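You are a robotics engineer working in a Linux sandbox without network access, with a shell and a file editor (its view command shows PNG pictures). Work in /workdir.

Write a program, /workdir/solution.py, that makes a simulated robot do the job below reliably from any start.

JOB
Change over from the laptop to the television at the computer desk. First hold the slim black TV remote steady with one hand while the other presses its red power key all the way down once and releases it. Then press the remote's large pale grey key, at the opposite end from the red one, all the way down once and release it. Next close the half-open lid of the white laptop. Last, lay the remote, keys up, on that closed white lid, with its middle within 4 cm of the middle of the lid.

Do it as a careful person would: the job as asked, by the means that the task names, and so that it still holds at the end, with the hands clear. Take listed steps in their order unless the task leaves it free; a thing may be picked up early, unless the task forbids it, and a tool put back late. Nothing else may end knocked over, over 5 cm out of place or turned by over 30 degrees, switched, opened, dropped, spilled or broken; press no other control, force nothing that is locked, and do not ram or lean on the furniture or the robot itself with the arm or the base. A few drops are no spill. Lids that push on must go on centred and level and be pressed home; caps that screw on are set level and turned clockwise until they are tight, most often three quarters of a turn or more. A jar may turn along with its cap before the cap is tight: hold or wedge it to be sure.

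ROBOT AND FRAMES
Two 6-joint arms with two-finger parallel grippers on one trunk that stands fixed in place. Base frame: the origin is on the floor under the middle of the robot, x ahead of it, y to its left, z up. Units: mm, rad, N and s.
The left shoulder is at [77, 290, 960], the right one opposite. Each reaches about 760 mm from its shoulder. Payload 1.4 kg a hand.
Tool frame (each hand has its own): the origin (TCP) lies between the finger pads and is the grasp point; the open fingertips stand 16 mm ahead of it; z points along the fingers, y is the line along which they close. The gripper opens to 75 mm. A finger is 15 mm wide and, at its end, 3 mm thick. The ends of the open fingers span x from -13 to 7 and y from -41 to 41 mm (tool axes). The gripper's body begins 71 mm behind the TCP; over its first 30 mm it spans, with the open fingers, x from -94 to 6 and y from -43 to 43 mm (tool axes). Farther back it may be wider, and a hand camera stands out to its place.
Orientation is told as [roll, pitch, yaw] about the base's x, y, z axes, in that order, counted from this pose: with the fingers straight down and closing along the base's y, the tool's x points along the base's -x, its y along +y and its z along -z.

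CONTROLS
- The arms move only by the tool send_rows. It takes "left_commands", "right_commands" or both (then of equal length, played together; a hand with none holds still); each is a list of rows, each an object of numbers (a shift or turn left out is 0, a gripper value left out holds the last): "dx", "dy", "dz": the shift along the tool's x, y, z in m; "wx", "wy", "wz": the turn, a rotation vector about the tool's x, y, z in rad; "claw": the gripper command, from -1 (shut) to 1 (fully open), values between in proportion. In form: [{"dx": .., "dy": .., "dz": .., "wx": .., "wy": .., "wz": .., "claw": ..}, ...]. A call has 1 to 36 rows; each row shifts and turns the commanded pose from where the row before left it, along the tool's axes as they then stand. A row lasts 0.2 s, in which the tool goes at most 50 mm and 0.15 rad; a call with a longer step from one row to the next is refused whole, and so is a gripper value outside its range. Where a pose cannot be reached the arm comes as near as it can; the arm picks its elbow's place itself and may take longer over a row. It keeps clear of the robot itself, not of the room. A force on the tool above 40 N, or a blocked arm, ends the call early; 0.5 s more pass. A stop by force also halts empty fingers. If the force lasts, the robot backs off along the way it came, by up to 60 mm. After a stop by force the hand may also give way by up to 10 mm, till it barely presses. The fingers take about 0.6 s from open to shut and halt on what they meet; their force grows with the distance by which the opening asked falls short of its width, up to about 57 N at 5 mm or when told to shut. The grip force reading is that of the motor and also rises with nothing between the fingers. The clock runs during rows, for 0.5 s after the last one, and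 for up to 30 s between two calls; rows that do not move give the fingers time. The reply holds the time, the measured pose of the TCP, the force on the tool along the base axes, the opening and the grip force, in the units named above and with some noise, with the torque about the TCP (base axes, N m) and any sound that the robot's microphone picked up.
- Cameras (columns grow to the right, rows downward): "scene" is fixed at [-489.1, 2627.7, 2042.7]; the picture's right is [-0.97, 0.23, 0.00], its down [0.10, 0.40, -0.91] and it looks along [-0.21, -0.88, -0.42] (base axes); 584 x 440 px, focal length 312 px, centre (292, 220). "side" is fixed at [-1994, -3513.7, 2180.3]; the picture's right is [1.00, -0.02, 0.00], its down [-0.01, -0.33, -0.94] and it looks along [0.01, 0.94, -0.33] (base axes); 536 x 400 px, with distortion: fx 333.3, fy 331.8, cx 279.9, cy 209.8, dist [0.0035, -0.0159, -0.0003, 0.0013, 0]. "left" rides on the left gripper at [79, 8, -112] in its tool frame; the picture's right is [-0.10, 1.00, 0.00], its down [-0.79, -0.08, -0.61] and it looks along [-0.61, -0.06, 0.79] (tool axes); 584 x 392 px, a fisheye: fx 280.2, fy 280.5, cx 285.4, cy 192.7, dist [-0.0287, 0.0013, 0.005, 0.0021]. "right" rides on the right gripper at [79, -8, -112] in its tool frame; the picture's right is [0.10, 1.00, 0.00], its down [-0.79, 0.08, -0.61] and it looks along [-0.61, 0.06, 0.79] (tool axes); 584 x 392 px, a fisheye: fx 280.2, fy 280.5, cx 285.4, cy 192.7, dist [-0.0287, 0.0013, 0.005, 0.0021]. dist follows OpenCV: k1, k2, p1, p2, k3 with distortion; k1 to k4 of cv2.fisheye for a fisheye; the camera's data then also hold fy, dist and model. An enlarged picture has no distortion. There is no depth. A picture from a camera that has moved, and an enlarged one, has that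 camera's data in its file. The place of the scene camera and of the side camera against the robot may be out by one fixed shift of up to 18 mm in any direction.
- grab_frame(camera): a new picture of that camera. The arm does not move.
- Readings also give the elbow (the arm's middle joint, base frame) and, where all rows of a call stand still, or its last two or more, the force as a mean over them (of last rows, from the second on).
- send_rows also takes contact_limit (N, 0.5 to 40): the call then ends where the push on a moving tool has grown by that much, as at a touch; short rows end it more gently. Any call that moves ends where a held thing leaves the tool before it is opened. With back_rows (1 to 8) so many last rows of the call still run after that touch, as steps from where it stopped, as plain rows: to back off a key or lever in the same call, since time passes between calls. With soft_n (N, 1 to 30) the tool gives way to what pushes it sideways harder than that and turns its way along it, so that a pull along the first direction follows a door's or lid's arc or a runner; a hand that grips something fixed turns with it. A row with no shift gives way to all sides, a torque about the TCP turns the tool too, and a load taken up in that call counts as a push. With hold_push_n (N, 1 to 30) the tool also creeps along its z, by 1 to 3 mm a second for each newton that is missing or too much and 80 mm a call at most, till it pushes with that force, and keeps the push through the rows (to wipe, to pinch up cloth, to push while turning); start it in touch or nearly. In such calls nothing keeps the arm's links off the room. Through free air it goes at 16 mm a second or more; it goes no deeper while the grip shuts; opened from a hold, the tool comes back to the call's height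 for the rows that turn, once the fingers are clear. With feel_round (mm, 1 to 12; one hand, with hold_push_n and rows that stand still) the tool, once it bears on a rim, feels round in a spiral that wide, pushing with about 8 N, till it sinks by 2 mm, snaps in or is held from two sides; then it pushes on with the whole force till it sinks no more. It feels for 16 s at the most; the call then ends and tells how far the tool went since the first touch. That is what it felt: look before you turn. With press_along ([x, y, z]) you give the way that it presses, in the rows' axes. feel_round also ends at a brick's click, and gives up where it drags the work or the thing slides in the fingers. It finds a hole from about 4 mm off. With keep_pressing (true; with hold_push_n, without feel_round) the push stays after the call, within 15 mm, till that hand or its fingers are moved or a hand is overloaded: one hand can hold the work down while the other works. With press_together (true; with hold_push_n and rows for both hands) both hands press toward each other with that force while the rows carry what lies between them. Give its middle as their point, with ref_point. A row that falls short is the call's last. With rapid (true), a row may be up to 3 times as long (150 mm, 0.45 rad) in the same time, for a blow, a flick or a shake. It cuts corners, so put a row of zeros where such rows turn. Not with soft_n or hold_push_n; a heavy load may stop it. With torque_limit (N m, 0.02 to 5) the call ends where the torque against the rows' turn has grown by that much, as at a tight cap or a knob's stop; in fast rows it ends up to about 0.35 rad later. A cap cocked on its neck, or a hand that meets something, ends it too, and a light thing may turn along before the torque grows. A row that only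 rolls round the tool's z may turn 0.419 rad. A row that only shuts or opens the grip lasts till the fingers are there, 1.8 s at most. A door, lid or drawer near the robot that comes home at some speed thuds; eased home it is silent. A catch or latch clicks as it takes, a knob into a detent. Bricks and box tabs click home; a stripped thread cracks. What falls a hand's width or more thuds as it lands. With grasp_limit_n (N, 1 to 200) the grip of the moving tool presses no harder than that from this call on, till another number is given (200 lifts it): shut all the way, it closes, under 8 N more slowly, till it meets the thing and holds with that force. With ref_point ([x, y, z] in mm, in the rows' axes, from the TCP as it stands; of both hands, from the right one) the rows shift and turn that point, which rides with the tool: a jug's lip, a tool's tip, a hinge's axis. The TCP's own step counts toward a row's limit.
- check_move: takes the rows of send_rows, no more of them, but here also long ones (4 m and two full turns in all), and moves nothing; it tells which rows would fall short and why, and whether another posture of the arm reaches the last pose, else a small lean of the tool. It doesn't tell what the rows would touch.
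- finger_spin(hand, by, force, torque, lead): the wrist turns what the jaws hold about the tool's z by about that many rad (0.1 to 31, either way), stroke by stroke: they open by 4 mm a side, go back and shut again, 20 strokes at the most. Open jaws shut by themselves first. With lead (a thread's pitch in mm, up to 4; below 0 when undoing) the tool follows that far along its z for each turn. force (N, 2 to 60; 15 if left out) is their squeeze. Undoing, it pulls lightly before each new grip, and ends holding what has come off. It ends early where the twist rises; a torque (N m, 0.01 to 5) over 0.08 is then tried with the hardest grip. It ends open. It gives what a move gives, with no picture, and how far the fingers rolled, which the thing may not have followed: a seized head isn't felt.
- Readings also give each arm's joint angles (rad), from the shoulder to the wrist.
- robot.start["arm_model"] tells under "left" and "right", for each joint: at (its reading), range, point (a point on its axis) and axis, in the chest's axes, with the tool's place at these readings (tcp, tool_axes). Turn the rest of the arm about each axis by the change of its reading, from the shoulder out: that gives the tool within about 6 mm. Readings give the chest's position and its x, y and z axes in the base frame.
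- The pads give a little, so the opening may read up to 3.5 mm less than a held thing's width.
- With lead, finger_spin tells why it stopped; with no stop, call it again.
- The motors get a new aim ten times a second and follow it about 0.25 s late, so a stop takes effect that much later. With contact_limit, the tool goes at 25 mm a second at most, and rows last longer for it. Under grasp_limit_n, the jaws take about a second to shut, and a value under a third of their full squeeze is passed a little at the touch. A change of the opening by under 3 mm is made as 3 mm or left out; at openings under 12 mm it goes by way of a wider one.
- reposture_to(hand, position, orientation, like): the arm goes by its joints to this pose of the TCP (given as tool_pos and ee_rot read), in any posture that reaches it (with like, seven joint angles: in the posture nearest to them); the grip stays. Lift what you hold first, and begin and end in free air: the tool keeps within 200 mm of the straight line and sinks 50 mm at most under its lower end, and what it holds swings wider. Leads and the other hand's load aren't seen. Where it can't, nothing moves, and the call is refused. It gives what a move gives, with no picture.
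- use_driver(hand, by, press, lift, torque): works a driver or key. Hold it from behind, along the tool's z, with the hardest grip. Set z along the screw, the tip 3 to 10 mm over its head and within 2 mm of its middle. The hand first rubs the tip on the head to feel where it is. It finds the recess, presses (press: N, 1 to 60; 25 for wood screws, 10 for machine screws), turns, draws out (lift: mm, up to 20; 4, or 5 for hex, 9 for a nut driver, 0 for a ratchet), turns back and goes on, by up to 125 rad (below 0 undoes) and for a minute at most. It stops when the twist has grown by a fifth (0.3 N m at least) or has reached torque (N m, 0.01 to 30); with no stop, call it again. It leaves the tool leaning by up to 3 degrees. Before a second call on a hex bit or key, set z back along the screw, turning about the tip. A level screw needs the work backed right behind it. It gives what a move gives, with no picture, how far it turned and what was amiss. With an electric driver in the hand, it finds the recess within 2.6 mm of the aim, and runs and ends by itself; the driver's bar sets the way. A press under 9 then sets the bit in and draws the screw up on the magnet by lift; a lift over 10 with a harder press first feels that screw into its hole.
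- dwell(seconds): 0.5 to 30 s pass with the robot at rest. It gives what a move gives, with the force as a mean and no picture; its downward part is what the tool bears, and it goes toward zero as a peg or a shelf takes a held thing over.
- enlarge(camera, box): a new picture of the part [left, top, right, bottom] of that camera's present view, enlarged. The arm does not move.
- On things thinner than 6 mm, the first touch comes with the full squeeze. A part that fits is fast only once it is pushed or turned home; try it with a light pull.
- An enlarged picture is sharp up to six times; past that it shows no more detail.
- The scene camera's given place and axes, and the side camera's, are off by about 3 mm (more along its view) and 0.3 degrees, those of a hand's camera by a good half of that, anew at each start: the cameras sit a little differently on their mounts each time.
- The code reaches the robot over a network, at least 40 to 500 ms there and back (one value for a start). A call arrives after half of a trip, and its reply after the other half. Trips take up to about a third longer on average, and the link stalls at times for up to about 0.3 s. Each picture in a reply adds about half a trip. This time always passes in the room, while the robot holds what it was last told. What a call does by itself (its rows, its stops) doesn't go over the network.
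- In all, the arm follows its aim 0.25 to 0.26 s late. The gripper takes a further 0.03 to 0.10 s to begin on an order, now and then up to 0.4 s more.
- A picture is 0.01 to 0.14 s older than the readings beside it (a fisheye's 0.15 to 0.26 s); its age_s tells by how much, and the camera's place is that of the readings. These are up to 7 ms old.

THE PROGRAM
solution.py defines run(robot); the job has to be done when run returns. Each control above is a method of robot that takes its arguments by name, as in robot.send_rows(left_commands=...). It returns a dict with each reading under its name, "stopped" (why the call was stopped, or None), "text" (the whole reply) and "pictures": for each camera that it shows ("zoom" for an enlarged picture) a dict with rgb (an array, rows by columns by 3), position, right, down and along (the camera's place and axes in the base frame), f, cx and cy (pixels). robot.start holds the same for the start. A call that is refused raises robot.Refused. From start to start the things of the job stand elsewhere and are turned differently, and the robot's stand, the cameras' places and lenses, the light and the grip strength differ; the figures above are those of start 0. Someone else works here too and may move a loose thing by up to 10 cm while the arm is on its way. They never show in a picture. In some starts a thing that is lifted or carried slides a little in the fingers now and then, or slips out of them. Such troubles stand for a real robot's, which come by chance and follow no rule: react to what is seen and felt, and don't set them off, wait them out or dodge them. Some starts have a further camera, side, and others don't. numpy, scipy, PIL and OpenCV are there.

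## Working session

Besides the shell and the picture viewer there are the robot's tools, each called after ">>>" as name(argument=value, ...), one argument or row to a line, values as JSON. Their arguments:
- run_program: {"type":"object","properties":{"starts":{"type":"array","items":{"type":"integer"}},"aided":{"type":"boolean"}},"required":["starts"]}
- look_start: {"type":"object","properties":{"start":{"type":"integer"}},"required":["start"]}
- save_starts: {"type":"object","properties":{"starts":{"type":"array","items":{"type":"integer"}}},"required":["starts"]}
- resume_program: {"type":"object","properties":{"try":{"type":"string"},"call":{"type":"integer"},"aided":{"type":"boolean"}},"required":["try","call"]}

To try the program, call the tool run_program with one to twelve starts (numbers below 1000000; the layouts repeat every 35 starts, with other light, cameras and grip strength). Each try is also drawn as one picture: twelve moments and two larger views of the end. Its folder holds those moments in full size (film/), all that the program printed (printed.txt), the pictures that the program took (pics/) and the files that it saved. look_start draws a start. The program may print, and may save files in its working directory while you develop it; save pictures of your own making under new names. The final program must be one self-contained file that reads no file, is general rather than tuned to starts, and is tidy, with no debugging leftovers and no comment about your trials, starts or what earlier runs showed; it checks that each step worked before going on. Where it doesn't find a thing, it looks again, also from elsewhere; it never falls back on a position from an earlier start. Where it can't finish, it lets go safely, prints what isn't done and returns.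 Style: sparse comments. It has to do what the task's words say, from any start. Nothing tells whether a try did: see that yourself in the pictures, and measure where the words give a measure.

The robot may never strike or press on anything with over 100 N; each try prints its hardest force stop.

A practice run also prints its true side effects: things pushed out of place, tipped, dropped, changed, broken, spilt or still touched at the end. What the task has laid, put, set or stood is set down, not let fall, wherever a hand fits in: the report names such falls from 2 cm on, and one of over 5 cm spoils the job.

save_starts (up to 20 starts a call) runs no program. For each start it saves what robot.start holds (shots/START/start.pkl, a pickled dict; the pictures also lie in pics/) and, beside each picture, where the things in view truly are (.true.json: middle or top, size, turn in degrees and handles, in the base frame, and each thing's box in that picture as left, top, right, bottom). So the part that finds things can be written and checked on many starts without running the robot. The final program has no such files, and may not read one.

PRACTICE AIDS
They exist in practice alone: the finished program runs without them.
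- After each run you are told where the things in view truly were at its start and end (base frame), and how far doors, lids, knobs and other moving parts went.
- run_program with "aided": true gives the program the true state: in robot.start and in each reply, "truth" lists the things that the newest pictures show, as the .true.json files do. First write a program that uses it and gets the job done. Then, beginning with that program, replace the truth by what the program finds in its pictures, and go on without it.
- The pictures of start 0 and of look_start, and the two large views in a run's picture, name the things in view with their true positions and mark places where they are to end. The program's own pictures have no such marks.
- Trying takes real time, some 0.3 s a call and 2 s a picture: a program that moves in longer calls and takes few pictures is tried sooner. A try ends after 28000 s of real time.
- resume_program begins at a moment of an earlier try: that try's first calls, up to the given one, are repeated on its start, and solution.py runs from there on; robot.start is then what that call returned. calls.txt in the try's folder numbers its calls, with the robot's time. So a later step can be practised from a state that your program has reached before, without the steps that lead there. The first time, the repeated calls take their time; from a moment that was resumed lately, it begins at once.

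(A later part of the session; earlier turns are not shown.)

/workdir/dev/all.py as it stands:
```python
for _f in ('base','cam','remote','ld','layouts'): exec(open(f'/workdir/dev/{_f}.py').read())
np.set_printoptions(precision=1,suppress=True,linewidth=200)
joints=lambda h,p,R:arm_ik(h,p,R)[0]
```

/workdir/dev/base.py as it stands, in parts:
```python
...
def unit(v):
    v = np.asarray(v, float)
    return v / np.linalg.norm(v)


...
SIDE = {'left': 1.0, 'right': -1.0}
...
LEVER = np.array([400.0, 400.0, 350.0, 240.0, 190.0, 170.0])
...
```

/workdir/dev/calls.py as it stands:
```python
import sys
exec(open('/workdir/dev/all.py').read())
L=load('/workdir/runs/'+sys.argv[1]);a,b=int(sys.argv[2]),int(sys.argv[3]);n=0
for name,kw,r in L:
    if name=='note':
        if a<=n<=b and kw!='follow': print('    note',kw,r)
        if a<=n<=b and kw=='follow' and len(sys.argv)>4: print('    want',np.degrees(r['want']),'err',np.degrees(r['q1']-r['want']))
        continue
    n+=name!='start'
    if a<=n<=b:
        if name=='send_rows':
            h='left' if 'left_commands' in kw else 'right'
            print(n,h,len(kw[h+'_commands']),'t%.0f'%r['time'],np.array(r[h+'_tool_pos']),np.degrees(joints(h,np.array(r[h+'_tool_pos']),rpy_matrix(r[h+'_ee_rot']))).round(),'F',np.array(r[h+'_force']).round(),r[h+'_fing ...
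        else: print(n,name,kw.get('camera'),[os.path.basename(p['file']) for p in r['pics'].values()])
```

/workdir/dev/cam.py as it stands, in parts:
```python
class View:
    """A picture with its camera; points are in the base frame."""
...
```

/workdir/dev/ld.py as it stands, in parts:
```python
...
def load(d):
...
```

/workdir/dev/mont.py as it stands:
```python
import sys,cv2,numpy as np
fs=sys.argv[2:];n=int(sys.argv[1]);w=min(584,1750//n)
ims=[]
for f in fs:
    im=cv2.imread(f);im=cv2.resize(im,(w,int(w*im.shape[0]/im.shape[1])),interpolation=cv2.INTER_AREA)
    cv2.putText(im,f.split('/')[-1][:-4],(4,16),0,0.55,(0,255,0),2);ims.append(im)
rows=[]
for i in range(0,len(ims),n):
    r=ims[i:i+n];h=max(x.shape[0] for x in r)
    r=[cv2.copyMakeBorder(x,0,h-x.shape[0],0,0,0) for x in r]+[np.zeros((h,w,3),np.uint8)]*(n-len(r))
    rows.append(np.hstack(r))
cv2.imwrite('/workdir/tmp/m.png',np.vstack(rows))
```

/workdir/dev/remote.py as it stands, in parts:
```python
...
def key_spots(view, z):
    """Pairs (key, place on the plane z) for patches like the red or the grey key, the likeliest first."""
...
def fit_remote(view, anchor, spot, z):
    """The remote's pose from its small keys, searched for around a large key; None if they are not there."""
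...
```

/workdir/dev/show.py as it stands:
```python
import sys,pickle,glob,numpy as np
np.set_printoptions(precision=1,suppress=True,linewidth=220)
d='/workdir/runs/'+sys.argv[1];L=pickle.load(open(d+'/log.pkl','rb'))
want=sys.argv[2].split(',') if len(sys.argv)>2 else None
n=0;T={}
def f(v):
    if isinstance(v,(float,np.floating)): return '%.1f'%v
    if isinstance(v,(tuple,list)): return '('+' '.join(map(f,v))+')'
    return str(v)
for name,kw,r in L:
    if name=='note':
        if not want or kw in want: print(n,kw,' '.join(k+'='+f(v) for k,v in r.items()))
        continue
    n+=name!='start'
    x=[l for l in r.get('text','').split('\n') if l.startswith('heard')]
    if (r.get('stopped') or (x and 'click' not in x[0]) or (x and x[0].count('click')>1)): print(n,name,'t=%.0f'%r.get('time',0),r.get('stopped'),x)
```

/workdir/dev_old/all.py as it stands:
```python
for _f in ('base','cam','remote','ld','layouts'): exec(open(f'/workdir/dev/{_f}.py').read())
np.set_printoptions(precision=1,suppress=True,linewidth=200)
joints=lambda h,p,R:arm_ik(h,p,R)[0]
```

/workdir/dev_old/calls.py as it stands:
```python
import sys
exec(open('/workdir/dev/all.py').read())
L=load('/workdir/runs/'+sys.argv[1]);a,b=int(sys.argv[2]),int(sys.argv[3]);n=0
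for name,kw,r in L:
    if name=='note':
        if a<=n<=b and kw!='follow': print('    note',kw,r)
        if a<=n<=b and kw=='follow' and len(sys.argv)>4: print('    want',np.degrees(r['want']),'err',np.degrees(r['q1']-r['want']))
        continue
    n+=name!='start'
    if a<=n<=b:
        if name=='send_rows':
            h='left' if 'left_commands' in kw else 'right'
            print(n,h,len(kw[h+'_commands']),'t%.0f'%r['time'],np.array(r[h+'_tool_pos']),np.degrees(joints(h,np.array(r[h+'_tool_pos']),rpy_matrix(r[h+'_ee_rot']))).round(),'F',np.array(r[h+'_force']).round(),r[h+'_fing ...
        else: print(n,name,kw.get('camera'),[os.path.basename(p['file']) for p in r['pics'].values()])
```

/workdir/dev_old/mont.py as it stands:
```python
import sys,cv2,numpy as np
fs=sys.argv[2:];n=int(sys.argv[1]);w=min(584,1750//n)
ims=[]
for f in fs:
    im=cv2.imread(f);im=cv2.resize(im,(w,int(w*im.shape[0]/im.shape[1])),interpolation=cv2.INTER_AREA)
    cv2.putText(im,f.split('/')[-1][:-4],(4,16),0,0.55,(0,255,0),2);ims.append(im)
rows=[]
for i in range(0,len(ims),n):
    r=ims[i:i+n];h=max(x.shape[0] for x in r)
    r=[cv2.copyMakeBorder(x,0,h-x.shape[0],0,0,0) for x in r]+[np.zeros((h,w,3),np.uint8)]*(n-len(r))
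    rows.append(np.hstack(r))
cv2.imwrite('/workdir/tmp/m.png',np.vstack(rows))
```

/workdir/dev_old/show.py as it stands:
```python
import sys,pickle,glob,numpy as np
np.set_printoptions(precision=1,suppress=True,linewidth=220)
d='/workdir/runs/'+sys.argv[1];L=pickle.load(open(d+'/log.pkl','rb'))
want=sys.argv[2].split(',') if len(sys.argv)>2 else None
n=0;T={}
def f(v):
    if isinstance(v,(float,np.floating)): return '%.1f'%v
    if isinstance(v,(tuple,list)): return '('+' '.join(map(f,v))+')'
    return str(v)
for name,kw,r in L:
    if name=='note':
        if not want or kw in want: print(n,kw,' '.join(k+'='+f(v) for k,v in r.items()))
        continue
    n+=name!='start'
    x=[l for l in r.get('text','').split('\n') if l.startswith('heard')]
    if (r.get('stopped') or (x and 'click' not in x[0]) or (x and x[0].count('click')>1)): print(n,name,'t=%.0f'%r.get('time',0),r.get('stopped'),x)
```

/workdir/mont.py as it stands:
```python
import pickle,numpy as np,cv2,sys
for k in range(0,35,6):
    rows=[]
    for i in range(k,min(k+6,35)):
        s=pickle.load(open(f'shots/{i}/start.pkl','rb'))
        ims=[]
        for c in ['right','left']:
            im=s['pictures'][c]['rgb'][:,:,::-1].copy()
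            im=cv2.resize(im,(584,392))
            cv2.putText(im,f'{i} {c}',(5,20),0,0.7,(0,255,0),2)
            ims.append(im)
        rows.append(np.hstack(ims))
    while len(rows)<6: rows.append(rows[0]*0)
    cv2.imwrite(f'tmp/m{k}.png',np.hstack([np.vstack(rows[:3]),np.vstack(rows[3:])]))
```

```bash
cd /workdir
for s in 1 3 6 8 9 14 20 22 27 33; do echo "== $s"; python3 dev/show.py 018_start$s 'down+,up,lay' | cut -c1-150 | tr '\n' ';' ; echo; done
```

```text
== 1
65 down+ at=[-2.6  1.7 -4.1] clicks=1;67 up clicks=1;90 down+ at=[-0.4 -0.3 -3.5] clicks=2;92 up clicks=2;112 lay hand=left worth=59.3 short=0 turn=0.0 grip=[-3.3  0.   1.6];
== 3
66 down+ at=[ 0.2 -0.6 -5.2] clicks=2;68 up clicks=2;91 down+ at=[-0.4 -0.3 -3.7] clicks=3;93 up clicks=3;113 lay hand=right worth=54.0 short=0 turn=-0.8 grip=[10.7 -0.   1.1];121 lay hand=right worth=54.0 short=0 turn=-0.8 grip=[10.7 -0.   1.1];129 lay hand=right worth=54.0 short=0 turn=-0.8 grip=[10.7 -0.   1.1];136 lay hand=right worth=54.0 short=0 turn=-0.8 grip=[10.7 -0.   1.1];143 lay hand=right worth=54.0 short=0 turn=-0.8 grip=[10.7 -0.   1.1];150 lay hand=right worth=54.0 short=0 turn=-0.8 grip=[10.7 -0.   1.1];157 lay hand=right worth=54.0 short=0 turn=-0.8 grip=[10.7 -0.   1.1];164 lay hand=right worth=54.0 short=0 turn=-0.8 grip=[10.7 -0.   1.1];
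== 6
71 down+ at=[ 0.9  0.4 -6.6] clicks=1;73 up clicks=1;98 down+ at=[-0.1  1.8 -4.1] clicks=2;100 up clicks=2;116 send_rows t=197 None ['heard: thud'];120 lay hand=right worth=57.3 short=0 turn=-0.6 grip=[ 6.5 -0.   2. ];128 lay hand=right worth=57.3 short=0 turn=-0.6 grip=[ 6.5 -0.   2. ];135 lay hand=right worth=57.3 short=0 turn=-0.6 grip=[ 6.5 -0.   2. ];143 lay hand=right worth=57.3 short=0 turn=-0.6 grip=[ 6.5 -0.   2. ];150 lay hand=right worth=57.3 short=0 turn=-0.6 grip=[ 6.5 -0.   2. ];158 lay hand=right worth=57.3 short=0 turn=-0.6 grip=[ 6.5 -0.   2. ];165 lay hand=right worth=57.3 short=0 turn=-0.6 grip=[ 6.5 -0.   2. ];172 lay hand=right worth=57.3 short=0 turn=-0.6 grip=[ 6.5 -0.   2. ];
== 8
46 down+ at=[-1.4 -0.3 -7.2] clicks=1;48 up clicks=1;68 down+ at=[-0.2  1.  -2.8] clicks=2;70 up clicks=2;94 lay hand=left worth=60.0 short=0 turn=0.0 grip=[0.  0.  0.5];
== 9

== 14
57 down+ at=[ 0.9  1.2 -3.2] clicks=1;59 up clicks=1;83 down+ at=[-0.8  0.3 -5.9] clicks=2;85 up clicks=2;108 lay hand=left worth=55.9 short=0 turn=0.4 grip=[-8.9  0.   1.7];135 send_rows t=205 None ['heard: thud'];
== 20
39 down+ at=[ 0.7  0.4 -5.9] clicks=1;41 up clicks=1;61 down+ at=[ 0.3  1.6 -2.1] clicks=2;63 up clicks=2;83 lay hand=left worth=57.9 short=0 turn=0.0 grip=[-6.5  0.   2. ];
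== 22
63 down+ at=[ 1.6 -0.3 -6.5] clicks=1;65 up clicks=1;88 down+ at=[ 0.2 -0.1 -4.7] clicks=2;90 up clicks=2;113 lay hand=left worth=60.0 short=0 turn=0.0 grip=[0.  0.  0.5];
== 27
62 down+ at=[-0.8  0.5 -3.8] clicks=1;64 up clicks=1;83 down+ at=[-0.6 -0.5  0.5] clicks=2;85 up clicks=2;101 send_rows t=178 None ['heard: thud'];108 lay hand=left worth=56.9 short=0 turn=1.0 grip=[-6.5  0.   2. ];
== 33
71 down+ at=[-1.8  0.1 -4.8] clicks=2;73 up clicks=3;101 down+ at=[ 0.3  2.7 -6.5] clicks=4;103 up clicks=4;123 lay hand=right worth=55.1 short=0 turn=1.3 grip=[-8.9  0.   1.7];
```

```bash
cd /workdir && python3 dev/calls.py 018_start9 12 34 | grep -v "note view" | cut -c1-260; python3 dev/calls.py 018_start33 148 160 | grep -v "note view"| cut -c1-330
```

```text
12 enlarge right ['014_zoom.png']
       [ 1. ,  0.1,  0.2],
       [-0. ,  0.9, -0.5]]), 'state': array([  -0. ,   -0. ,    0. ,   -0. ,    0. ,    0. ,   -0. ,    0. ,    0. ,    0. ,    0. ,    0.1,  608.2, -118.1,   -1. ]), 'gap': 0.0}
    note plan {'score': np.float64(27.338779346969147), 'plan': ('left', (array([-55.7,   0. ,   1.1]), array([[-0.7,  0. ,  0.7],
       [ 0. ,  1. ,  0. ],
       [-0.7,  0. , -0.7]])), (array([540.2, -98.6, 760. ]), np.float64(-0.6070701033169552)), False)}
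13 right 13 t17 [ 314.4 -327.6 1107.1] [ -5. -17.  92.  72.   0.  -6.] F [2. 0. 3.] 0.0  
14 left 31 t23 [579.  -61.4 828.2] [-32.  67.  43.  31. -16.  14.] F [-8.  4.  0.] 0.0  
15 left 3 t25 [579.6 -61.7 828.7] [-32.  67.  42.  31. -16.  15.] F [ 1. -1.  1.] 60.2  
16 enlarge left ['019_zoom.png']
       [ 0.5, -0.2, -0.8],
       [ 0.1,  1. , -0.2]]), 'state': array([  -0. ,   -0. ,    0. ,   -0. ,    0. ,    0. ,   -0. ,    0. ,    0. ,    0.1,    0. ,    0.1,  603.4, -120.6,   -1. ]), 'gap': 60.2}
17 left 5 t27 [577.4 -75.1 794.1] [-33.  73.  39.  29. -16.  13.] F [-7.  5.  0.] 60.2  
18 enlarge left ['021_zoom.png']
       [ 0.5, -0.2, -0.8],
       [ 0.1,  1. , -0.2]]), 'state': array([  -0. ,    0. ,   -0. ,   -0. ,    0. ,    0.1,   -0. ,    0. ,    0. ,    0.1,    0. ,    0.1,  606.3, -128.9,   -1. ]), 'gap': 60.2}
19 left 5 t29 [576.7 -75.7 839.1] [-33.  71.  32.  38. -16.  13.] F [-3.  2. -1.] 60.2  
20 enlarge left ['024_zoom.png']
       [ 0.5, -0.2, -0.8],
       [ 0.1,  1. , -0.2]]), 'state': array([  -0. ,    0. ,   -0. ,   -0. ,    0. ,    0.1,   -0. ,    0. ,    0. ,    0.1,    0. ,    0.1,  606.3, -128.9,   -1. ]), 'gap': 60.2}
    note plan {'score': np.float64(27.246625607212074), 'plan': ('left', (array([-55.7,   0. ,   1.1]), array([[-0.7,  0. ,  0.7],
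       [ 0. ,  1. ,  0. ],
       [-0.7,  0. , -0.7]])), (array([540.2, -98.6, 760. ]), np.float64(-0.592744299248924)), False)}
21 left 4 t31 [577.2 -73.2 823.7] [-32.  70.  38.  33. -16.  13.] F [ 6. -5. -1.] 60.2  
22 left 3 t32 [577.3 -73.1 823.7] [-32.  70.  38.  33. -16.  13.] F [ 6. -4. -0.] 60.2  
23 enlarge left ['027_zoom.png']
       [ 0.5, -0.2, -0.8],
       [ 0.1,  1. , -0.2]]), 'state': array([  -0. ,    0. ,   -0. ,   -0. ,    0. ,    0.1,   -0. ,    0. ,    0. ,    0.1,    0. ,    0.1,  606.5, -129.6,   -1. ]), 'gap': 60.2}
24 left 4 t34 [582.7 -69.6 798.9] [-32.  72.  40.  29. -16.  13.] F [-4.  2.  1.] 60.2  
25 left 2 t35 [580.6 -71.7 792.4] [-32.  73.  39.  29. -16.  14.] F [-7.  4.  1.] 60.2  
26 left 2 t36 [584.9 -71.5 800.3] [-32.  73.  37.  30. -16.  14.] F [-3.  1. -0.] 60.2  
27 left 2 t37 [583.7 -72.5 796.2] [-32.  73.  39.  28. -16.  13.] F [ 6. -3. -1.] 60.2  
28 enlarge left ['033_zoom.png']
       [ 0.5, -0.2, -0.8],
       [ 0.1,  1. , -0.2]]), 'state': array([  -0. ,    0. ,   -0. ,   -0. ,    0. ,    0.1,   -0. ,    0. ,    0. ,    0.1,    0. ,    0.1,  606.5, -129.6,   -1. ]), 'gap': 60.2}
29 left 5 t39 [583.1 -71.  849.3] [-32.  69.  33.  37. -16.  13.] F [13. -7.  0.] 60.2  
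30 enlarge left ['035_zoom.png']
       [ 0.5, -0.2, -0.8],
       [ 0.1,  1. , -0.2]]), 'state': array([  -0. ,    0. ,   -0. ,   -0. ,    0. ,    0.1,   -0. ,    0. ,    0. ,    0.1,    0. ,    0.1,  606.5, -129.6,   -1. ]), 'gap': 60.2}
    note plan {'score': np.float64(27.23236664448661), 'plan': ('left', (array([-55.7,   0. ,   1.1]), array([[-0.7,  0. ,  0.7],
       [ 0. ,  1. ,  0. ],
       [-0.7,  0. , -0.7]])), (array([540.2, -98.6, 760. ]), np.float64(-0.5948012020498554)), False)}
31 left 4 t41 [581.5 -71.6 833.4] [-32.  69.  37.  33. -16.  13.] F [ 2. -2.  1.] 60.2  
32 left 3 t42 [581.4 -71.6 833.3] [-32.  69.  37.  33. -16.  13.] F [ 2. -1.  1.] 60.2  
33 enlarge left ['039_zoom.png']
       [ 0.5, -0.2, -0.8],
       [ 0.1,  1. , -0.2]]), 'state': array([  -0. ,    0. ,   -0. ,   -0. ,    0. ,    0.1,   -0. ,    0. ,    0. ,    0.1,    0. ,    0.1,  606.6, -129.9,   -1. ]), 'gap': 60.2}
34 left 5 t44 [579.9 -71.3 797.3] [-32.  71.  41.  28. -16.  13.] F [-0.  0.  2.] 60.2  
148 enlarge right ['178_zoom.png']
       [ 1. ,  0.1,  0. ],
       [-0.1,  0.9, -0.4]]), 'state': array([   0. ,    0. ,    0. ,    0. ,    0. ,    0. ,    0. ,   -0. ,    0. ,   -0. ,    0. ,    0. ,  415.7, -252.3,   -1.2]), 'gap': 39.4}
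149 grab_frame right ['179_right.png']
       [ 1. ,  0.1,  0. ],
       [-0.1,  0.9, -0.3]]), 'state': array([   0. ,    0. ,    0. ,    0. ,    0. ,    0. ,    0. ,   -0. ,    0. ,   -0. ,    0. ,    0. ,  415.7, -252.3,   -1.2]), 'gap': 39.4}
150 grab_frame left ['180_left.png']
       [ 1. , -0. ,  0. ],
       [ 0. ,  0.9, -0.4]]), 'state': array([   0. ,    0. ,    0. ,    0. ,    0. ,    0. ,    0. ,   -0. ,    0. ,   -0. ,    0. ,    0. ,  415.7, -252.3,   -1.2]), 'gap': 0.0}
151 right 2 t249 [492.3  93.  782.6] [ 47.  75.  32.  51. -26.  40.] F [-6. -6. -1.] 39.4  
152 right 5 t251 [492.9  94.8 781.1] [ 47.  75.  33.  50. -26.  40.] F [ 0. -0.  1.] 39.4  
153 enlarge right ['183_zoom.png']
       [ 1. ,  0.1,  0.1],
       [-0.1,  0.9, -0.3]]), 'state': array([   0. ,    0. ,    0. ,    0. ,    0. ,    0. ,    0. ,   -0. ,    0. ,   -0. ,    0. ,    0. ,  415.7, -252.3,   -1.2]), 'gap': 39.4}
154 right 3 t253 [492.6  94.7 780.6] [ 47.  75.  33.  50. -26.  40.] F [1. 1. 2.] 60.5  
155 right 4 t255 [490.   90.6 810.3] [ 47.  77.  21.  61. -26.  39.] F [-2. -2. -1.] 60.5  
156 enlarge right ['187_zoom.png']
       [ 1. ,  0.1,  0.1],
       [-0.1,  0.9, -0.3]]), 'state': array([  0. ,   0. ,   0. ,   0. ,   0. ,   0. ,   0. ,  -0. ,   0. ,  -0. ,   0. ,   0. , 499.5, 103.8,  -0. ]), 'gap': 60.5}
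157 right 36 t257 [496.7  77.7 827.5] [ 46.  75.  21.  63. -26.  38.] F [ 2.  2. -2.] 60.5  
```

```bash
cd /workdir && sed -i "s/kw!='follow': print/kw not in('follow','view','plan'): print/" dev/calls.py && python3 dev/calls.py 018_start3 113 121 | cut -c1-200;python3 dev/calls.py 018_start6 120 128 | cut -c1-200; python3 dev/calls.py 018_start3 56 68 | cut -c1-200;  python3 dev/calls.py 018_start33 62 74 | cut -c1-200; python3 - <<'E'
import pickle
L=pickle.load(open('/workdir/runs/018_start33/log.pkl','rb'))
print([r for n,k,r in L if n=='send_rows'][-1]['text'][:700])
E
```

```text
113 enlarge right ['138_zoom.png']
    note lay {'hand': 'right', 'worth': np.float64(54.02468357699463), 'short': 0, 'turn': np.float64(-0.8377580409572782), 'grip': array([10.7, -0. ,  1.1])}
114 left 19 t192 [ 290.2  336.3 1097.7] [  8. -18.  93.  77.   0.   6.] F [ 2. -1.  3.] 0.0  
115 right 36 t200 [ 528.9 -176.3  824.8] [   5.   65.   43.   83.   42. -109.] F [-1.  0.  0.] 0.0  
116 right 3 t202 [ 528.5 -175.9  822.8] [   5.   66.   43.   83.   42. -109.] F [-6. -0. -0.] 60.0  
117 enlarge right ['144_zoom.png']
118 right 5 t205 [ 525.5 -173.4  791.5] [   6.   65.   51.   75.   42. -108.] F [-3.  0.  0.] 60.0  
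119 enlarge right ['146_zoom.png']
120 right 5 t207 [ 525.3 -173.   840.8] [   6.   63.   44.   84.   42. -108.] F [ 0. -1. -2.] 60.0  
121 enlarge right ['148_zoom.png']
    note lay {'hand': 'right', 'worth': np.float64(54.02468357699463), 'short': 0, 'turn': np.float64(-0.8377580409572782), 'grip': array([10.7, -0. ,  1.1])}
120 enlarge right ['146_zoom.png']
    note lay {'hand': 'right', 'worth': np.float64(57.29392897921552), 'short': 0, 'turn': np.float64(-0.6283185307179586), 'grip': array([ 6.5, -0. ,  2. ])}
121 left 25 t211 [ 299.   319.9 1104.5] [  5. -18.  92.  76.   0.  -3.] F [ 2. -1.  4.] 0.0  
122 right 22 t216 [ 422.5 -276.6  819.8] [ -1.  30. 103.  49.  24. -88.] F [-2. -0.  1.] 0.0  
123 right 3 t218 [ 421.7 -276.9  818.3] [ -1.  30. 103.  48.  24. -88.] F [-2. -0. -0.] 60.3  
124 enlarge right ['151_zoom.png']
125 right 5 t220 [ 431.4 -278.1  787.8] [ -1.  35. 103.  43.  23. -89.] F [ 1. -1.  1.] 60.3  
126 enlarge right ['153_zoom.png']
127 right 5 t223 [ 436.9 -279.   842. ] [ -1.  30.  98.  53.  23. -89.] F [ 0. -0. -3.] 60.3  
128 enlarge right ['156_zoom.png']
    note lay {'hand': 'right', 'worth': np.float64(57.29392897921552), 'short': 0, 'turn': np.float64(-0.6283185307179586), 'grip': array([ 6.5, -0. ,  2. ])}
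56 left 2 t82 [ 506.5 -114.   794. ] [-49.  60.  66.  25.   9. 111.] F [-0.  0.  3.] 0.0  
    note down {'at': array([ 0.2, -0.2,  8.5]), 'clicks': 0}
57 left 2 t84 [ 506.5 -114.   792.4] [-49.  61.  67.  25.   9. 111.] F [-0. -1.  1.] 0.0  
    note down {'at': array([ 0.2, -0.2,  6.9]), 'clicks': 0}
58 left 2 t85 [ 506.4 -113.9  790.6] [-49.  61.  66.  25.   9. 111.] F [ 0. -1.  2.] 0.0  
    note down {'at': array([ 0. , -0.3,  5.1]), 'clicks': 0}
59 left 2 t86 [ 505.9 -112.9  786.4] [-49.  61.  67.  24.   9. 111.] F [-1. -0.  1.] 0.0  
    note down {'at': array([-1.1, -0.5,  0.9]), 'clicks': 0}
60 left 2 t87 [ 506.  -112.8  785.6] [-49.  61.  67.  24.   9. 111.] F [-1.  1.  2.] 0.0  
    note down {'at': array([-1.2, -0.3,  0.1]), 'clicks': 0}
61 left 2 t88 [ 506.3 -113.4  784.4] [-49.  61.  67.  24.   9. 111.] F [-1. -0.  2.] 0.0  
    note down {'at': array([-0.6, -0.2, -1.1]), 'clicks': 0}
62 left 2 t89 [ 506.6 -113.8  784.4] [-49.  62.  67.  24.   9. 111.] F [-1.  0.  2.] 0.0  
    note down {'at': array([-0.1, -0.1, -1.1]), 'clicks': 0}
63 left 2 t90 [ 506.4 -113.5  783.3] [-49.  62.  67.  23.   9. 111.] F [-3.  2.  2.] 0.0  
    note down {'at': array([-0.5, -0.2, -2.2]), 'clicks': 0}
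64 left 2 t91 [ 506.5 -113.6  783. ] [-49.  62.  67.  23.   9. 111.] F [-3.  3.  4.] 0.0  
    note down {'at': array([-0.3, -0.1, -2.5]), 'clicks': 0}
65 left 2 t92 [ 507.  -114.1  782.2] [-49.  62.  67.  23.   9. 111.] F [-3.  3.  3.] 0.0  ['heard: click']
    note down {'at': array([ 0.3,  0.2, -3.3]), 'clicks': 1}
66 left 15 t96 [ 506.2 -114.3  780.3] [-49.  62.  67.  23.   9. 111.] F [-3.  3.  6.] 0.0  ['heard: click']
    note down+ {'at': array([ 0.2, -0.6, -5.2]), 'clicks': 2}
67 left 15 t100 [ 508.1 -114.4  781.9] [-49.  62.  67.  23.   9. 111.] F [-4.  4.  3.] 0.0  
68 left 7 t102 [ 505.2 -109.7  815.9] [-49.  58.  65.  30.   9. 111.] F [-0.  0. -2.] 0.0  
    note up {'clicks': 2}
62 left 2 t100 [ 384.1 -210.7  799.3] [-54.  57.  71.  21.   3. -98.] F [-1.  1.  2.] 0.0  
    note down {'at': array([-1.4,  0.8,  8.7]), 'clicks': 0}
63 left 2 t101 [ 383.5 -209.8  794.6] [-54.  57.  71.  21.   3. -98.] F [-2.  4.  3.] 0.0  
    note down {'at': array([-2.6,  0.4,  4.1]), 'clicks': 0}
64 left 2 t102 [ 383.  -209.8  792.1] [-54.  58.  71.  21.   3. -98.] F [-2.  0.  0.] 0.0  
    note down {'at': array([-2.8, -0.1,  1.6]), 'clicks': 0}
65 left 2 t104 [ 383.3 -209.7  791.4] [-54.  58.  71.  21.   3. -98.] F [-3.  3.  2.] 0.0  
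    note down {'at': array([-2.8,  0.3,  0.9]), 'clicks': 0}
66 left 2 t105 [ 383.2 -209.6  789.9] [-54.  58.  71.  21.   3. -98.] F [-2.  3.  2.] 0.0  
    note down {'at': array([-3. ,  0.2, -0.6]), 'clicks': 0}
67 left 2 t106 [ 383.5 -210.4  789.9] [-54.  58.  70.  20.   3. -98.] F [-4.  3.  1.] 0.0  
    note down {'at': array([-2.1,  0.2, -0.6]), 'clicks': 0}
68 left 2 t107 [ 383.6 -211.1  789.8] [-54.  58.  70.  20.   3. -98.] F [-2.  3.  2.] 0.0  
    note down {'at': array([-1.4,  0.1, -0.8]), 'clicks': 0}
69 left 2 t108 [ 383.9 -211.1  788.9] [-54.  58.  71.  20.   3. -98.] F [-3.  3.  4.] 0.0  
    note down {'at': array([-1.3,  0.4, -1.7]), 'clicks': 0}
70 left 2 t109 [ 383.9 -211.5  788.3] [-54.  58.  71.  20.   3. -98.] F [-2.  4.  3.] 0.0  ['heard: click']
    note down {'at': array([-1. ,  0.3, -2.3]), 'clicks': 1}
71 left 15 t113 [ 383.5 -210.8  785.7] [-54.  58.  71.  20.   3. -98.] F [-3.  3.  7.] 0.0  ['heard: click']
    note down+ {'at': array([-1.8,  0.1, -4.8]), 'clicks': 2}
72 left 15 t117 [ 384.5 -212.5  787.7] [-54.  59.  70.  20.   3. -98.] F [-1.  3.  3.] 0.0  ['heard: click']
73 left 7 t119 [ 383.7 -211.9  827.4] [-54.  55.  68.  27.   3. -98.] F [ 2. -3. -3.] 0.0  
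    note up {'clicks': 3}
74 left 36 t127 [ 317.8  234.5 1177.5] [ -9. -22.  85.  68.  -5. -17.] F [ 2. -0.  5.] 0.0  
time: 256.6
left_tool_pos: [300.7, 321.0, 1101.6]
left_ee_rot: [-0.028, -0.505, 0.124]
left_force: [1.5, 0.0, 0.2]
left_torque: [-0.01, -0.01, 0.08]
left_finger_gap: 0.0
left_finger_force: 41.3
left_joint angles: [-0.101, -0.298, 0.0, 1.609, 1.325, 1.553, 0.019]
left_elbow: [3.2, 294.0, 1212.0]
right_tool_pos: [496.7, 77.7, 827.5]
right_ee_rot: [-0.124, -0.555, 0.085]
right_force: [1.8, 2.3, -1.5]
right_torque: [0.0, -0.04, -0.06]
right_finger_gap: 60.5
right_finger_force: 0.0
right_joint angles: [0.796, 1.312, 0.0, 0.367, 1.103, 2.019, 0.663]
right_elbow: [253.0, -103.1, 1026.9]
right hand out of reach, approached as far as the arm can: row 2 (row 2: the arm can't take that pose from this p
```

```bash
cd /workdir && python3 dev/calls.py 018_start14 126 139 | cut -c1-200;python3 dev/calls.py 018_start6 108 118 | cut -c1-170; python3 dev/calls.py 018_start27 95 104 | cut -c1-170; python3 dev/mont.py 4 runs/018_start9/pics/021_zoom.png runs/018_start9/pics/033_zoom.png runs/018_start3/pics/146_zoom.png runs/018_start6/pics/153_zoom.png
```

```text
126 enlarge left ['151_zoom.png']
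127 left 6 t200 [595.2  36.5 810.9] [-22.  69.  38.  46. -24.  42.] F [-10.   3.  -1.] 39.2  
128 enlarge left ['153_zoom.png']
129 grab_frame left ['154_left.png']
130 grab_frame right ['155_right.png']
131 left 3 t201 [591.9  36.5 791. ] [-22.  68.  44.  41. -24.  42.] F [ 8. -3. -2.] 39.2  
132 left 2 t202 [594.8  38.7 798. ] [-22.  68.  43.  42. -24.  43.] F [-2.  1. -3.] 39.2  
133 left 5 t204 [598.2  33.4 794.2] [-22.  68.  45.  39. -24.  43.] F [-1.  2.  0.] 39.2  
134 enlarge left ['160_zoom.png']
135 left 3 t205 [600.3  32.5 796.6] [-22.  68.  44.  39. -24.  43.] F [-0.  0.  0.] 60.2  ['heard: thud']
136 left 6 t207 [606.6  30.4 878.6] [-22.  66.  30.  52. -25.  43.] F [-7.  2. -1.] 60.2  
137 enlarge right ['163_zoom.png']
138 left 36 t215 [ 304.1  330.1 1096. ] [  9. -19.  96.  72.  -4.   5.] F [ 2. -1.  4.] 60.2  
139 left 1 t216 [ 304.1  330.  1096. ] [  9. -19.  96.  72.  -4.   5.] F [1. 0. 2.] 60.2  
108 left 6 t180 [521.6  44.  905. ] [-24.  45.  61.  57.  -1. -89.] F [-10.   3.  -2.] 0.0  
109 left 7 t182 [542.3  38.6 879.6] [-23.  54.  51.  60.  -1. -88.] F [-7.  3.  0.] 0.0  
    note lidleg {'lag': array([-4.6,  3.8,  5.5]), 'f': [-6.7, 2.7, 0.1]}
110 left 7 t184 [564.1  31.1 844.5] [-23.  63.  43.  59.  -1. -88.] F [-10.   3.   0.] 0.0  
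    note lidleg {'lag': array([-0.3,  3.8,  5. ]), 'f': [-10.1, 3.4, 0.5]}
111 left 7 t186 [573.3  24.2 816.1] [-24.  67.  40.  57.  -1. -88.] F [-7.  4.  1.] 0.0  
    note lidleg {'lag': array([1. , 0.3, 6.3]), 'f': [-7.2, 3.6, 1.2]}
112 left 7 t189 [576.2  21.8 810.4] [-24.  68.  40.  55.  -1. -88.] F [ 1. -1.  3.] 0.0  
    note lidleg {'lag': array([ 2.9, -1.7,  8.4]), 'f': [0.6, -0.7, 2.7]}
113 left 7 t191 [578.3  22.6 803.1] [-24.  69.  40.  54.  -1. -88.] F [ 1. -1.  2.] 0.0  
    note lidleg {'lag': array([ 4.1, -0.5,  8.9]), 'f': [0.7, -0.6, 2.3]}
114 left 7 t193 [579.2  21.5 795.2] [-24.  70.  39.  54.  -1. -88.] F [-2.  1.  3.] 0.0  
    note lidleg {'lag': array([ 4.4, -1.3,  8.9]), 'f': [-1.6, 1.2, 3.1]}
115 left 7 t195 [580.   20.7 785.7] [-24.  71.  40.  52.  -1. -88.] F [ 2. -1.  2.] 0.0  
    note lidleg {'lag': array([ 5. , -2. ,  7.2]), 'f': [1.7, -0.9, 2.3]}
116 left 6 t197 [579.3  20.7 775.5] [-24.  71.  41.  50.  -1. -88.] F [-6.  2.  4.] 0.0  ['heard: thud']
    note lidleg {'lag': array([ 4.1, -2. ,  9.6]), 'f': [-5.7, 2.4, 3.7]}
117 left 6 t199 [576.8  20.1 843.3] [-24.  70.  28.  65.  -1. -88.] F [-5.  3. -0.] 0.0  
118 left 22 t204 [ 440.2  113.6 1021.7] [-25.  32.  53.  80.  -7.  20.] F [ 2. -1. -1.] 0.0  
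95 left 7 t165 [534.5  17.1 839. ] [-28.  48.  72.  29.   1. -45.] F [-0.  1.  3.] 0.0  
    note lidleg {'lag': array([10.8,  0.2, 15.9]), 'f': [-0.1, 1.1, 2.7]}
96 left 7 t167 [527.3   8.6 809.6] [-29.  50.  76.  24.   1. -46.] F [ 1. -1.  3.] 0.0  
    note lidleg {'lag': array([ 9.1, -2.6, 16.5]), 'f': [1.2, -0.6, 3.4]}
97 left 7 t169 [525.7   7.3 801.3] [-29.  51.  76.  23.   1. -46.] F [-1.  1.  3.] 0.0  
    note lidleg {'lag': array([ 8.2, -3. , 15.8]), 'f': [-1.4, 1.4, 3.3]}
98 left 7 t171 [524.    6.4 793.2] [-29.  51.  77.  21.   1. -47.] F [0. 1. 2.] 0.0  
    note lidleg {'lag': array([ 7. , -3.4, 15.7]), 'f': [0.1, 1.2, 2.2]}
99 left 7 t174 [522.7   6.1 784.6] [-29.  52.  77.  21.   1. -46.] F [ 2. -1.  3.] 0.0  
    note lidleg {'lag': array([ 5.9, -3.3, 14.9]), 'f': [2.5, -1.0, 2.7]}
100 left 7 t176 [523.3   7.9 776.3] [-29.  53.  78.  20.   1. -47.] F [-2.  1.  2.] 0.0  
    note lidleg {'lag': array([ 6.5, -1.4, 14.3]), 'f': [-1.6, 1.4, 2.1]}
101 left 6 t178 [522.1   5.9 767.4] [-29.  55.  78.  19.   1. -46.] F [-0.  1.  6.] 0.0  ['heard: thud']
    note lidleg {'lag': array([ 5.2, -3.4, 17.8]), 'f': [-0.2, 0.8, 5.8]}
102 left 6 t180 [517.7   9.5 830.9] [-29.  48.  74.  30.   1. -46.] F [ 0.  1. -2.] 0.0  
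103 left 13 t183 [440.   46.3 998. ] [-36.  36.  53.  73.  14. -33.] F [ 2. -1. -2.] 0.0  
104 grab_frame left ['128_left.png']
```

View /workdir/tmp/m.png

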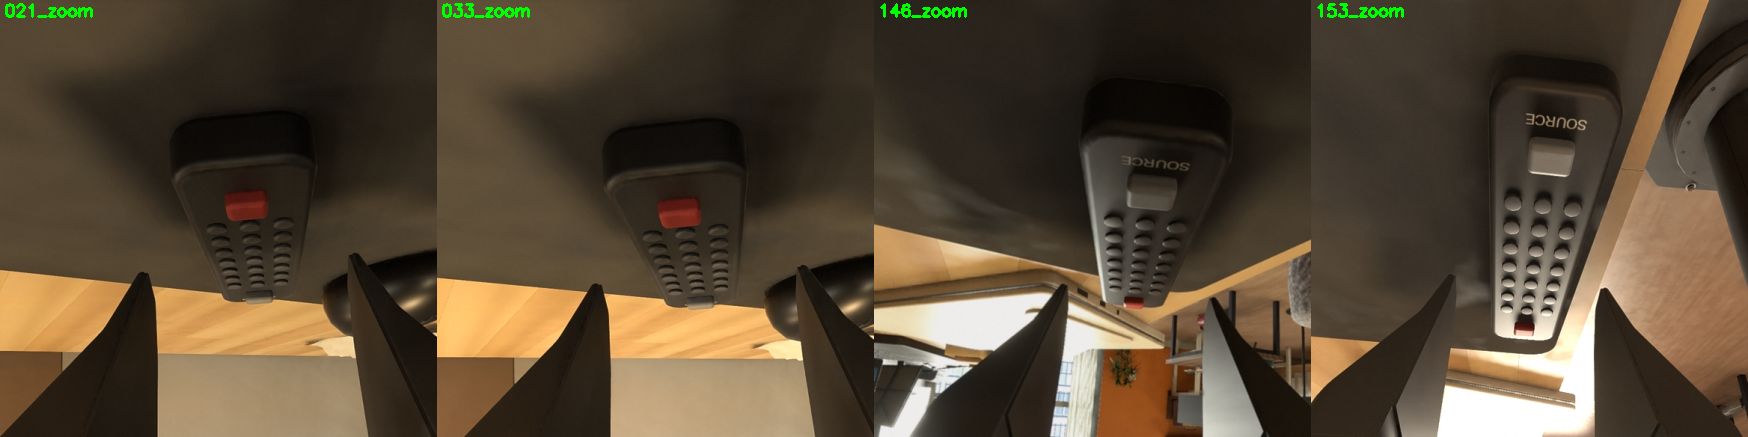

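```bash
cd /workdir
cat > tmp/a.py <<'E'
exec(open('/workdir/dev/all.py').read())
np.set_printoptions(precision=2)
S=[]
for d in sorted(glob.glob('/workdir/runs/01[678]_*')):
    L=pickle.load(open(d+'/log.pkl','rb'))
    F=[r for n,kk,r in L if n=='note' and kk=='follow' and r['free']]
    for h in SIDE: S.append([r for r in F if r['hand']==h])
def ev(W0,W1,sc,g,mode=0):
    E=[];M=[]
    for G in S:
        b=np.zeros(6)
        for r in G:
            mv=np.degrees(r['want']-r['q0']);sl=np.degrees(r['aim']-r['q1']);way=r['way']
            pred=b+way*(W0+(W1-W0)*np.minimum(np.abs(mv)/sc,1))
            e=np.where(way!=0,sl-pred,0);b=b+g*np.clip(e,-1,1);E.append(e);M.append(np.abs(mv).max())
    E=np.array(E);M=np.array(M);return E,M
def cost(v):
    E,M=ev(v[:6],v[6:12],v[12],v[13]);return (E*np.radians(LEVER))[M<12].ravel()
f=least_squares(cost,np.r_[.1,.45,.25,.06,.15,.17,.2,.5,.4,.35,.3,.28,3,.6],loss='soft_l1');print(f.x)
E,M=ev(f.x[:6],f.x[6:12],f.x[12],f.x[13])
cur=np.array([np.where(r['way']!=0,np.degrees(r['want']-r['q1']),0) for G in S for r in G])
for lo,hi in((0,1.5),(1.5,12),(12,999)):
    k=(M>lo)&(M<=hi);print(lo,k.sum(),'new',np.sqrt((E[k]**2).mean(0)),'cur',np.sqrt((cur[k]**2).mean(0)))
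E
python3 tmp/a.py
cat > dev/views.py <<'E'
exec(open('/workdir/dev/all.py').read())
def views(d,kind):
    """(View as placed, reply, note, file, call number) of a run's pictures"""
    L=load(d);out=[];n=0;T={}
    for i,(name,kw,r) in enumerate(L):
        if name=='note': continue
        n+=name!='start'
        for t in r.get('truth') or []: T[t['name']]=t
        if name==kind and i+1<len(L) and L[i+1][1]=='view':
            p=list(r['pics'].values())[0];v=View(pic(p));nt=L[i+1][2];v.place,v.axes=nt['place'],nt['axes']
            out.append((v,dict(T),nt,p['file'],n))
    return out
E
cat > tmp/b.py <<'E'
exec(open('/workdir/dev/views.py').read())
bad=[];tot=0
for d in sorted(glob.glob('/workdir/runs/018_*')):
    for v,T,nt,f,n in views(d,'enlarge'):
        z=T['tv remote']['centre'][2]+9;tot+=1
        sp=key_spots(v,z+2)[:4];ok=any(fit_remote(v,k,s,z) for k,s in sp)
        if not ok: bad.append(f);print(f[14:],n,nt['hand'],nt['gap'],'spots',len(sp),'elev',round(np.degrees(np.arcsin(unit(v.place-np.array(T['tv remote']['centre']))[2]))),flush=True)
print(tot,len(bad))
E
timeout 560 python3 tmp/b.py
```

```text
[0.07 0.32 0.27 0.08 0.16 0.17 0.21 0.74 0.38 0.25 0.32 0.28 0.41 0.51]
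0 208 new [0.1  0.22 0.29 0.25 0.15 0.14] cur [0.1  0.24 0.32 0.35 0.17 0.14]
1.5 244 new [0.13 0.37 0.5  0.44 0.19 0.18] cur [0.15 0.38 0.53 0.53 0.18 0.2 ]
12 241 new [0.38 0.84 1.18 0.66 0.38 0.32] cur [0.4  0.77 1.14 0.75 0.41 0.31]
018_start1/pics/026_zoom.png 22 left 39.2 spots 1 elev 23
018_start1/pics/029_zoom.png 24 left 39.2 spots 1 elev 25
018_start1/pics/031_zoom.png 26 left 39.2 spots 2 elev 24
018_start1/pics/169_zoom.png 141 right 0.0 spots 3 elev 37
018_start14/pics/019_zoom.png 16 left 60.5 spots 4 elev 64
018_start14/pics/021_zoom.png 18 left 60.5 spots 4 elev 71
018_start14/pics/127_zoom.png 105 right 0.0 spots 1 elev 69
018_start20/pics/026_zoom.png 21 right 39.4 spots 1 elev 85
018_start20/pics/136_zoom.png 109 right 0.0 spots 2 elev 36
018_start20/pics/139_zoom.png 112 right 0.0 spots 1 elev 41
018_start22/pics/013_zoom.png 12 right 0.0 spots 2 elev 71
018_start22/pics/014_zoom.png 13 right 0.0 spots 3 elev 71
018_start22/pics/015_zoom.png 14 right 0.0 spots 1 elev 71
018_start22/pics/133_zoom.png 110 right 0.0 spots 2 elev 56
018_start27/pics/028_zoom.png 23 right 39.4 spots 4 elev 59
018_start27/pics/129_zoom.png 105 right 0.0 spots 1 elev 64
018_start3/pics/146_zoom.png 119 right 60.0 spots 0 elev 23
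018_start3/pics/155_zoom.png 127 right 60.0 spots 0 elev 23
018_start3/pics/162_zoom.png 134 right 60.0 spots 0 elev 23
018_start3/pics/170_zoom.png 141 right 60.0 spots 0 elev 22
018_start3/pics/177_zoom.png 148 right 60.0 spots 0 elev 23
018_start3/pics/185_zoom.png 155 right 60.0 spots 0 elev 23
018_start3/pics/193_zoom.png 162 right 60.0 spots 1 elev 24
018_start3/pics/200_zoom.png 169 right 60.0 spots 0 elev 24
018_start33/pics/024_zoom.png 19 right 59.8 spots 2 elev 73
018_start33/pics/026_zoom.png 21 right 59.8 spots 1 elev 77
018_start33/pics/043_zoom.png 35 right 39.3 spots 2 elev 55
018_start6/pics/012_zoom.png 10 left 0.0 spots 4 elev 35
018_start6/pics/013_zoom.png 11 left 0.0 spots 3 elev 35
018_start6/pics/014_zoom.png 12 left 0.0 spots 4 elev 35
018_start6/pics/153_zoom.png 126 right 60.3 spots 0 elev 43
018_start6/pics/161_zoom.png 133 right 60.3 spots 3 elev 42
018_start6/pics/170_zoom.png 141 right 60.3 spots 1 elev 43
018_start6/pics/177_zoom.png 148 right 60.3 spots 3 elev 43
018_start6/pics/186_zoom.png 156 right 60.3 spots 1 elev 43
018_start6/pics/194_zoom.png 163 right 60.3 spots 2 elev 43
018_start6/pics/201_zoom.png 170 right 60.3 spots 2 elev 43
018_start6/pics/209_zoom.png 177 right 60.3 spots 0 elev 43
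018_start8/pics/110_zoom.png 91 right 0.0 spots 1 elev 59
018_start9/pics/021_zoom.png 18 left 60.2 spots 3 elev 21
018_start9/pics/033_zoom.png 28 left 60.2 spots 4 elev 21
018_start9/pics/042_zoom.png 36 left 60.2 spots 4 elev 21
018_start9/pics/051_zoom.png 43 left 60.2 spots 2 elev 21
018_start9/pics/063_zoom.png 53 left 60.2 spots 3 elev 21
018_start9/pics/071_zoom.png 60 left 60.2 spots 3 elev 20
018_start9/pics/080_zoom.png 68 left 60.2 spots 3 elev 20
018_start9/pics/089_zoom.png 75 left 60.2 spots 2 elev 20
018_start9/pics/097_zoom.png 82 left 60.2 spots 3 elev 21
018_start9/pics/105_zoom.png 89 left 60.2 spots 2 elev 21
340 49
```

```bash
cd /workdir/runs && python3 ../dev/mont.py 6 018_start1/pics/026_zoom.png 018_start1/pics/169_zoom.png 018_start14/pics/019_zoom.png 018_start14/pics/127_zoom.png 018_start20/pics/026_zoom.png 018_start20/pics/136_zoom.png 018_start22/pics/013_zoom.png 018_start22/pics/133_zoom.png 018_start27/pics/028_zoom.png 018_start33/pics/024_zoom.png 018_start33/pics/043_zoom.png 018_start6/pics/012_zoom.png
```

```text
(no output)
```

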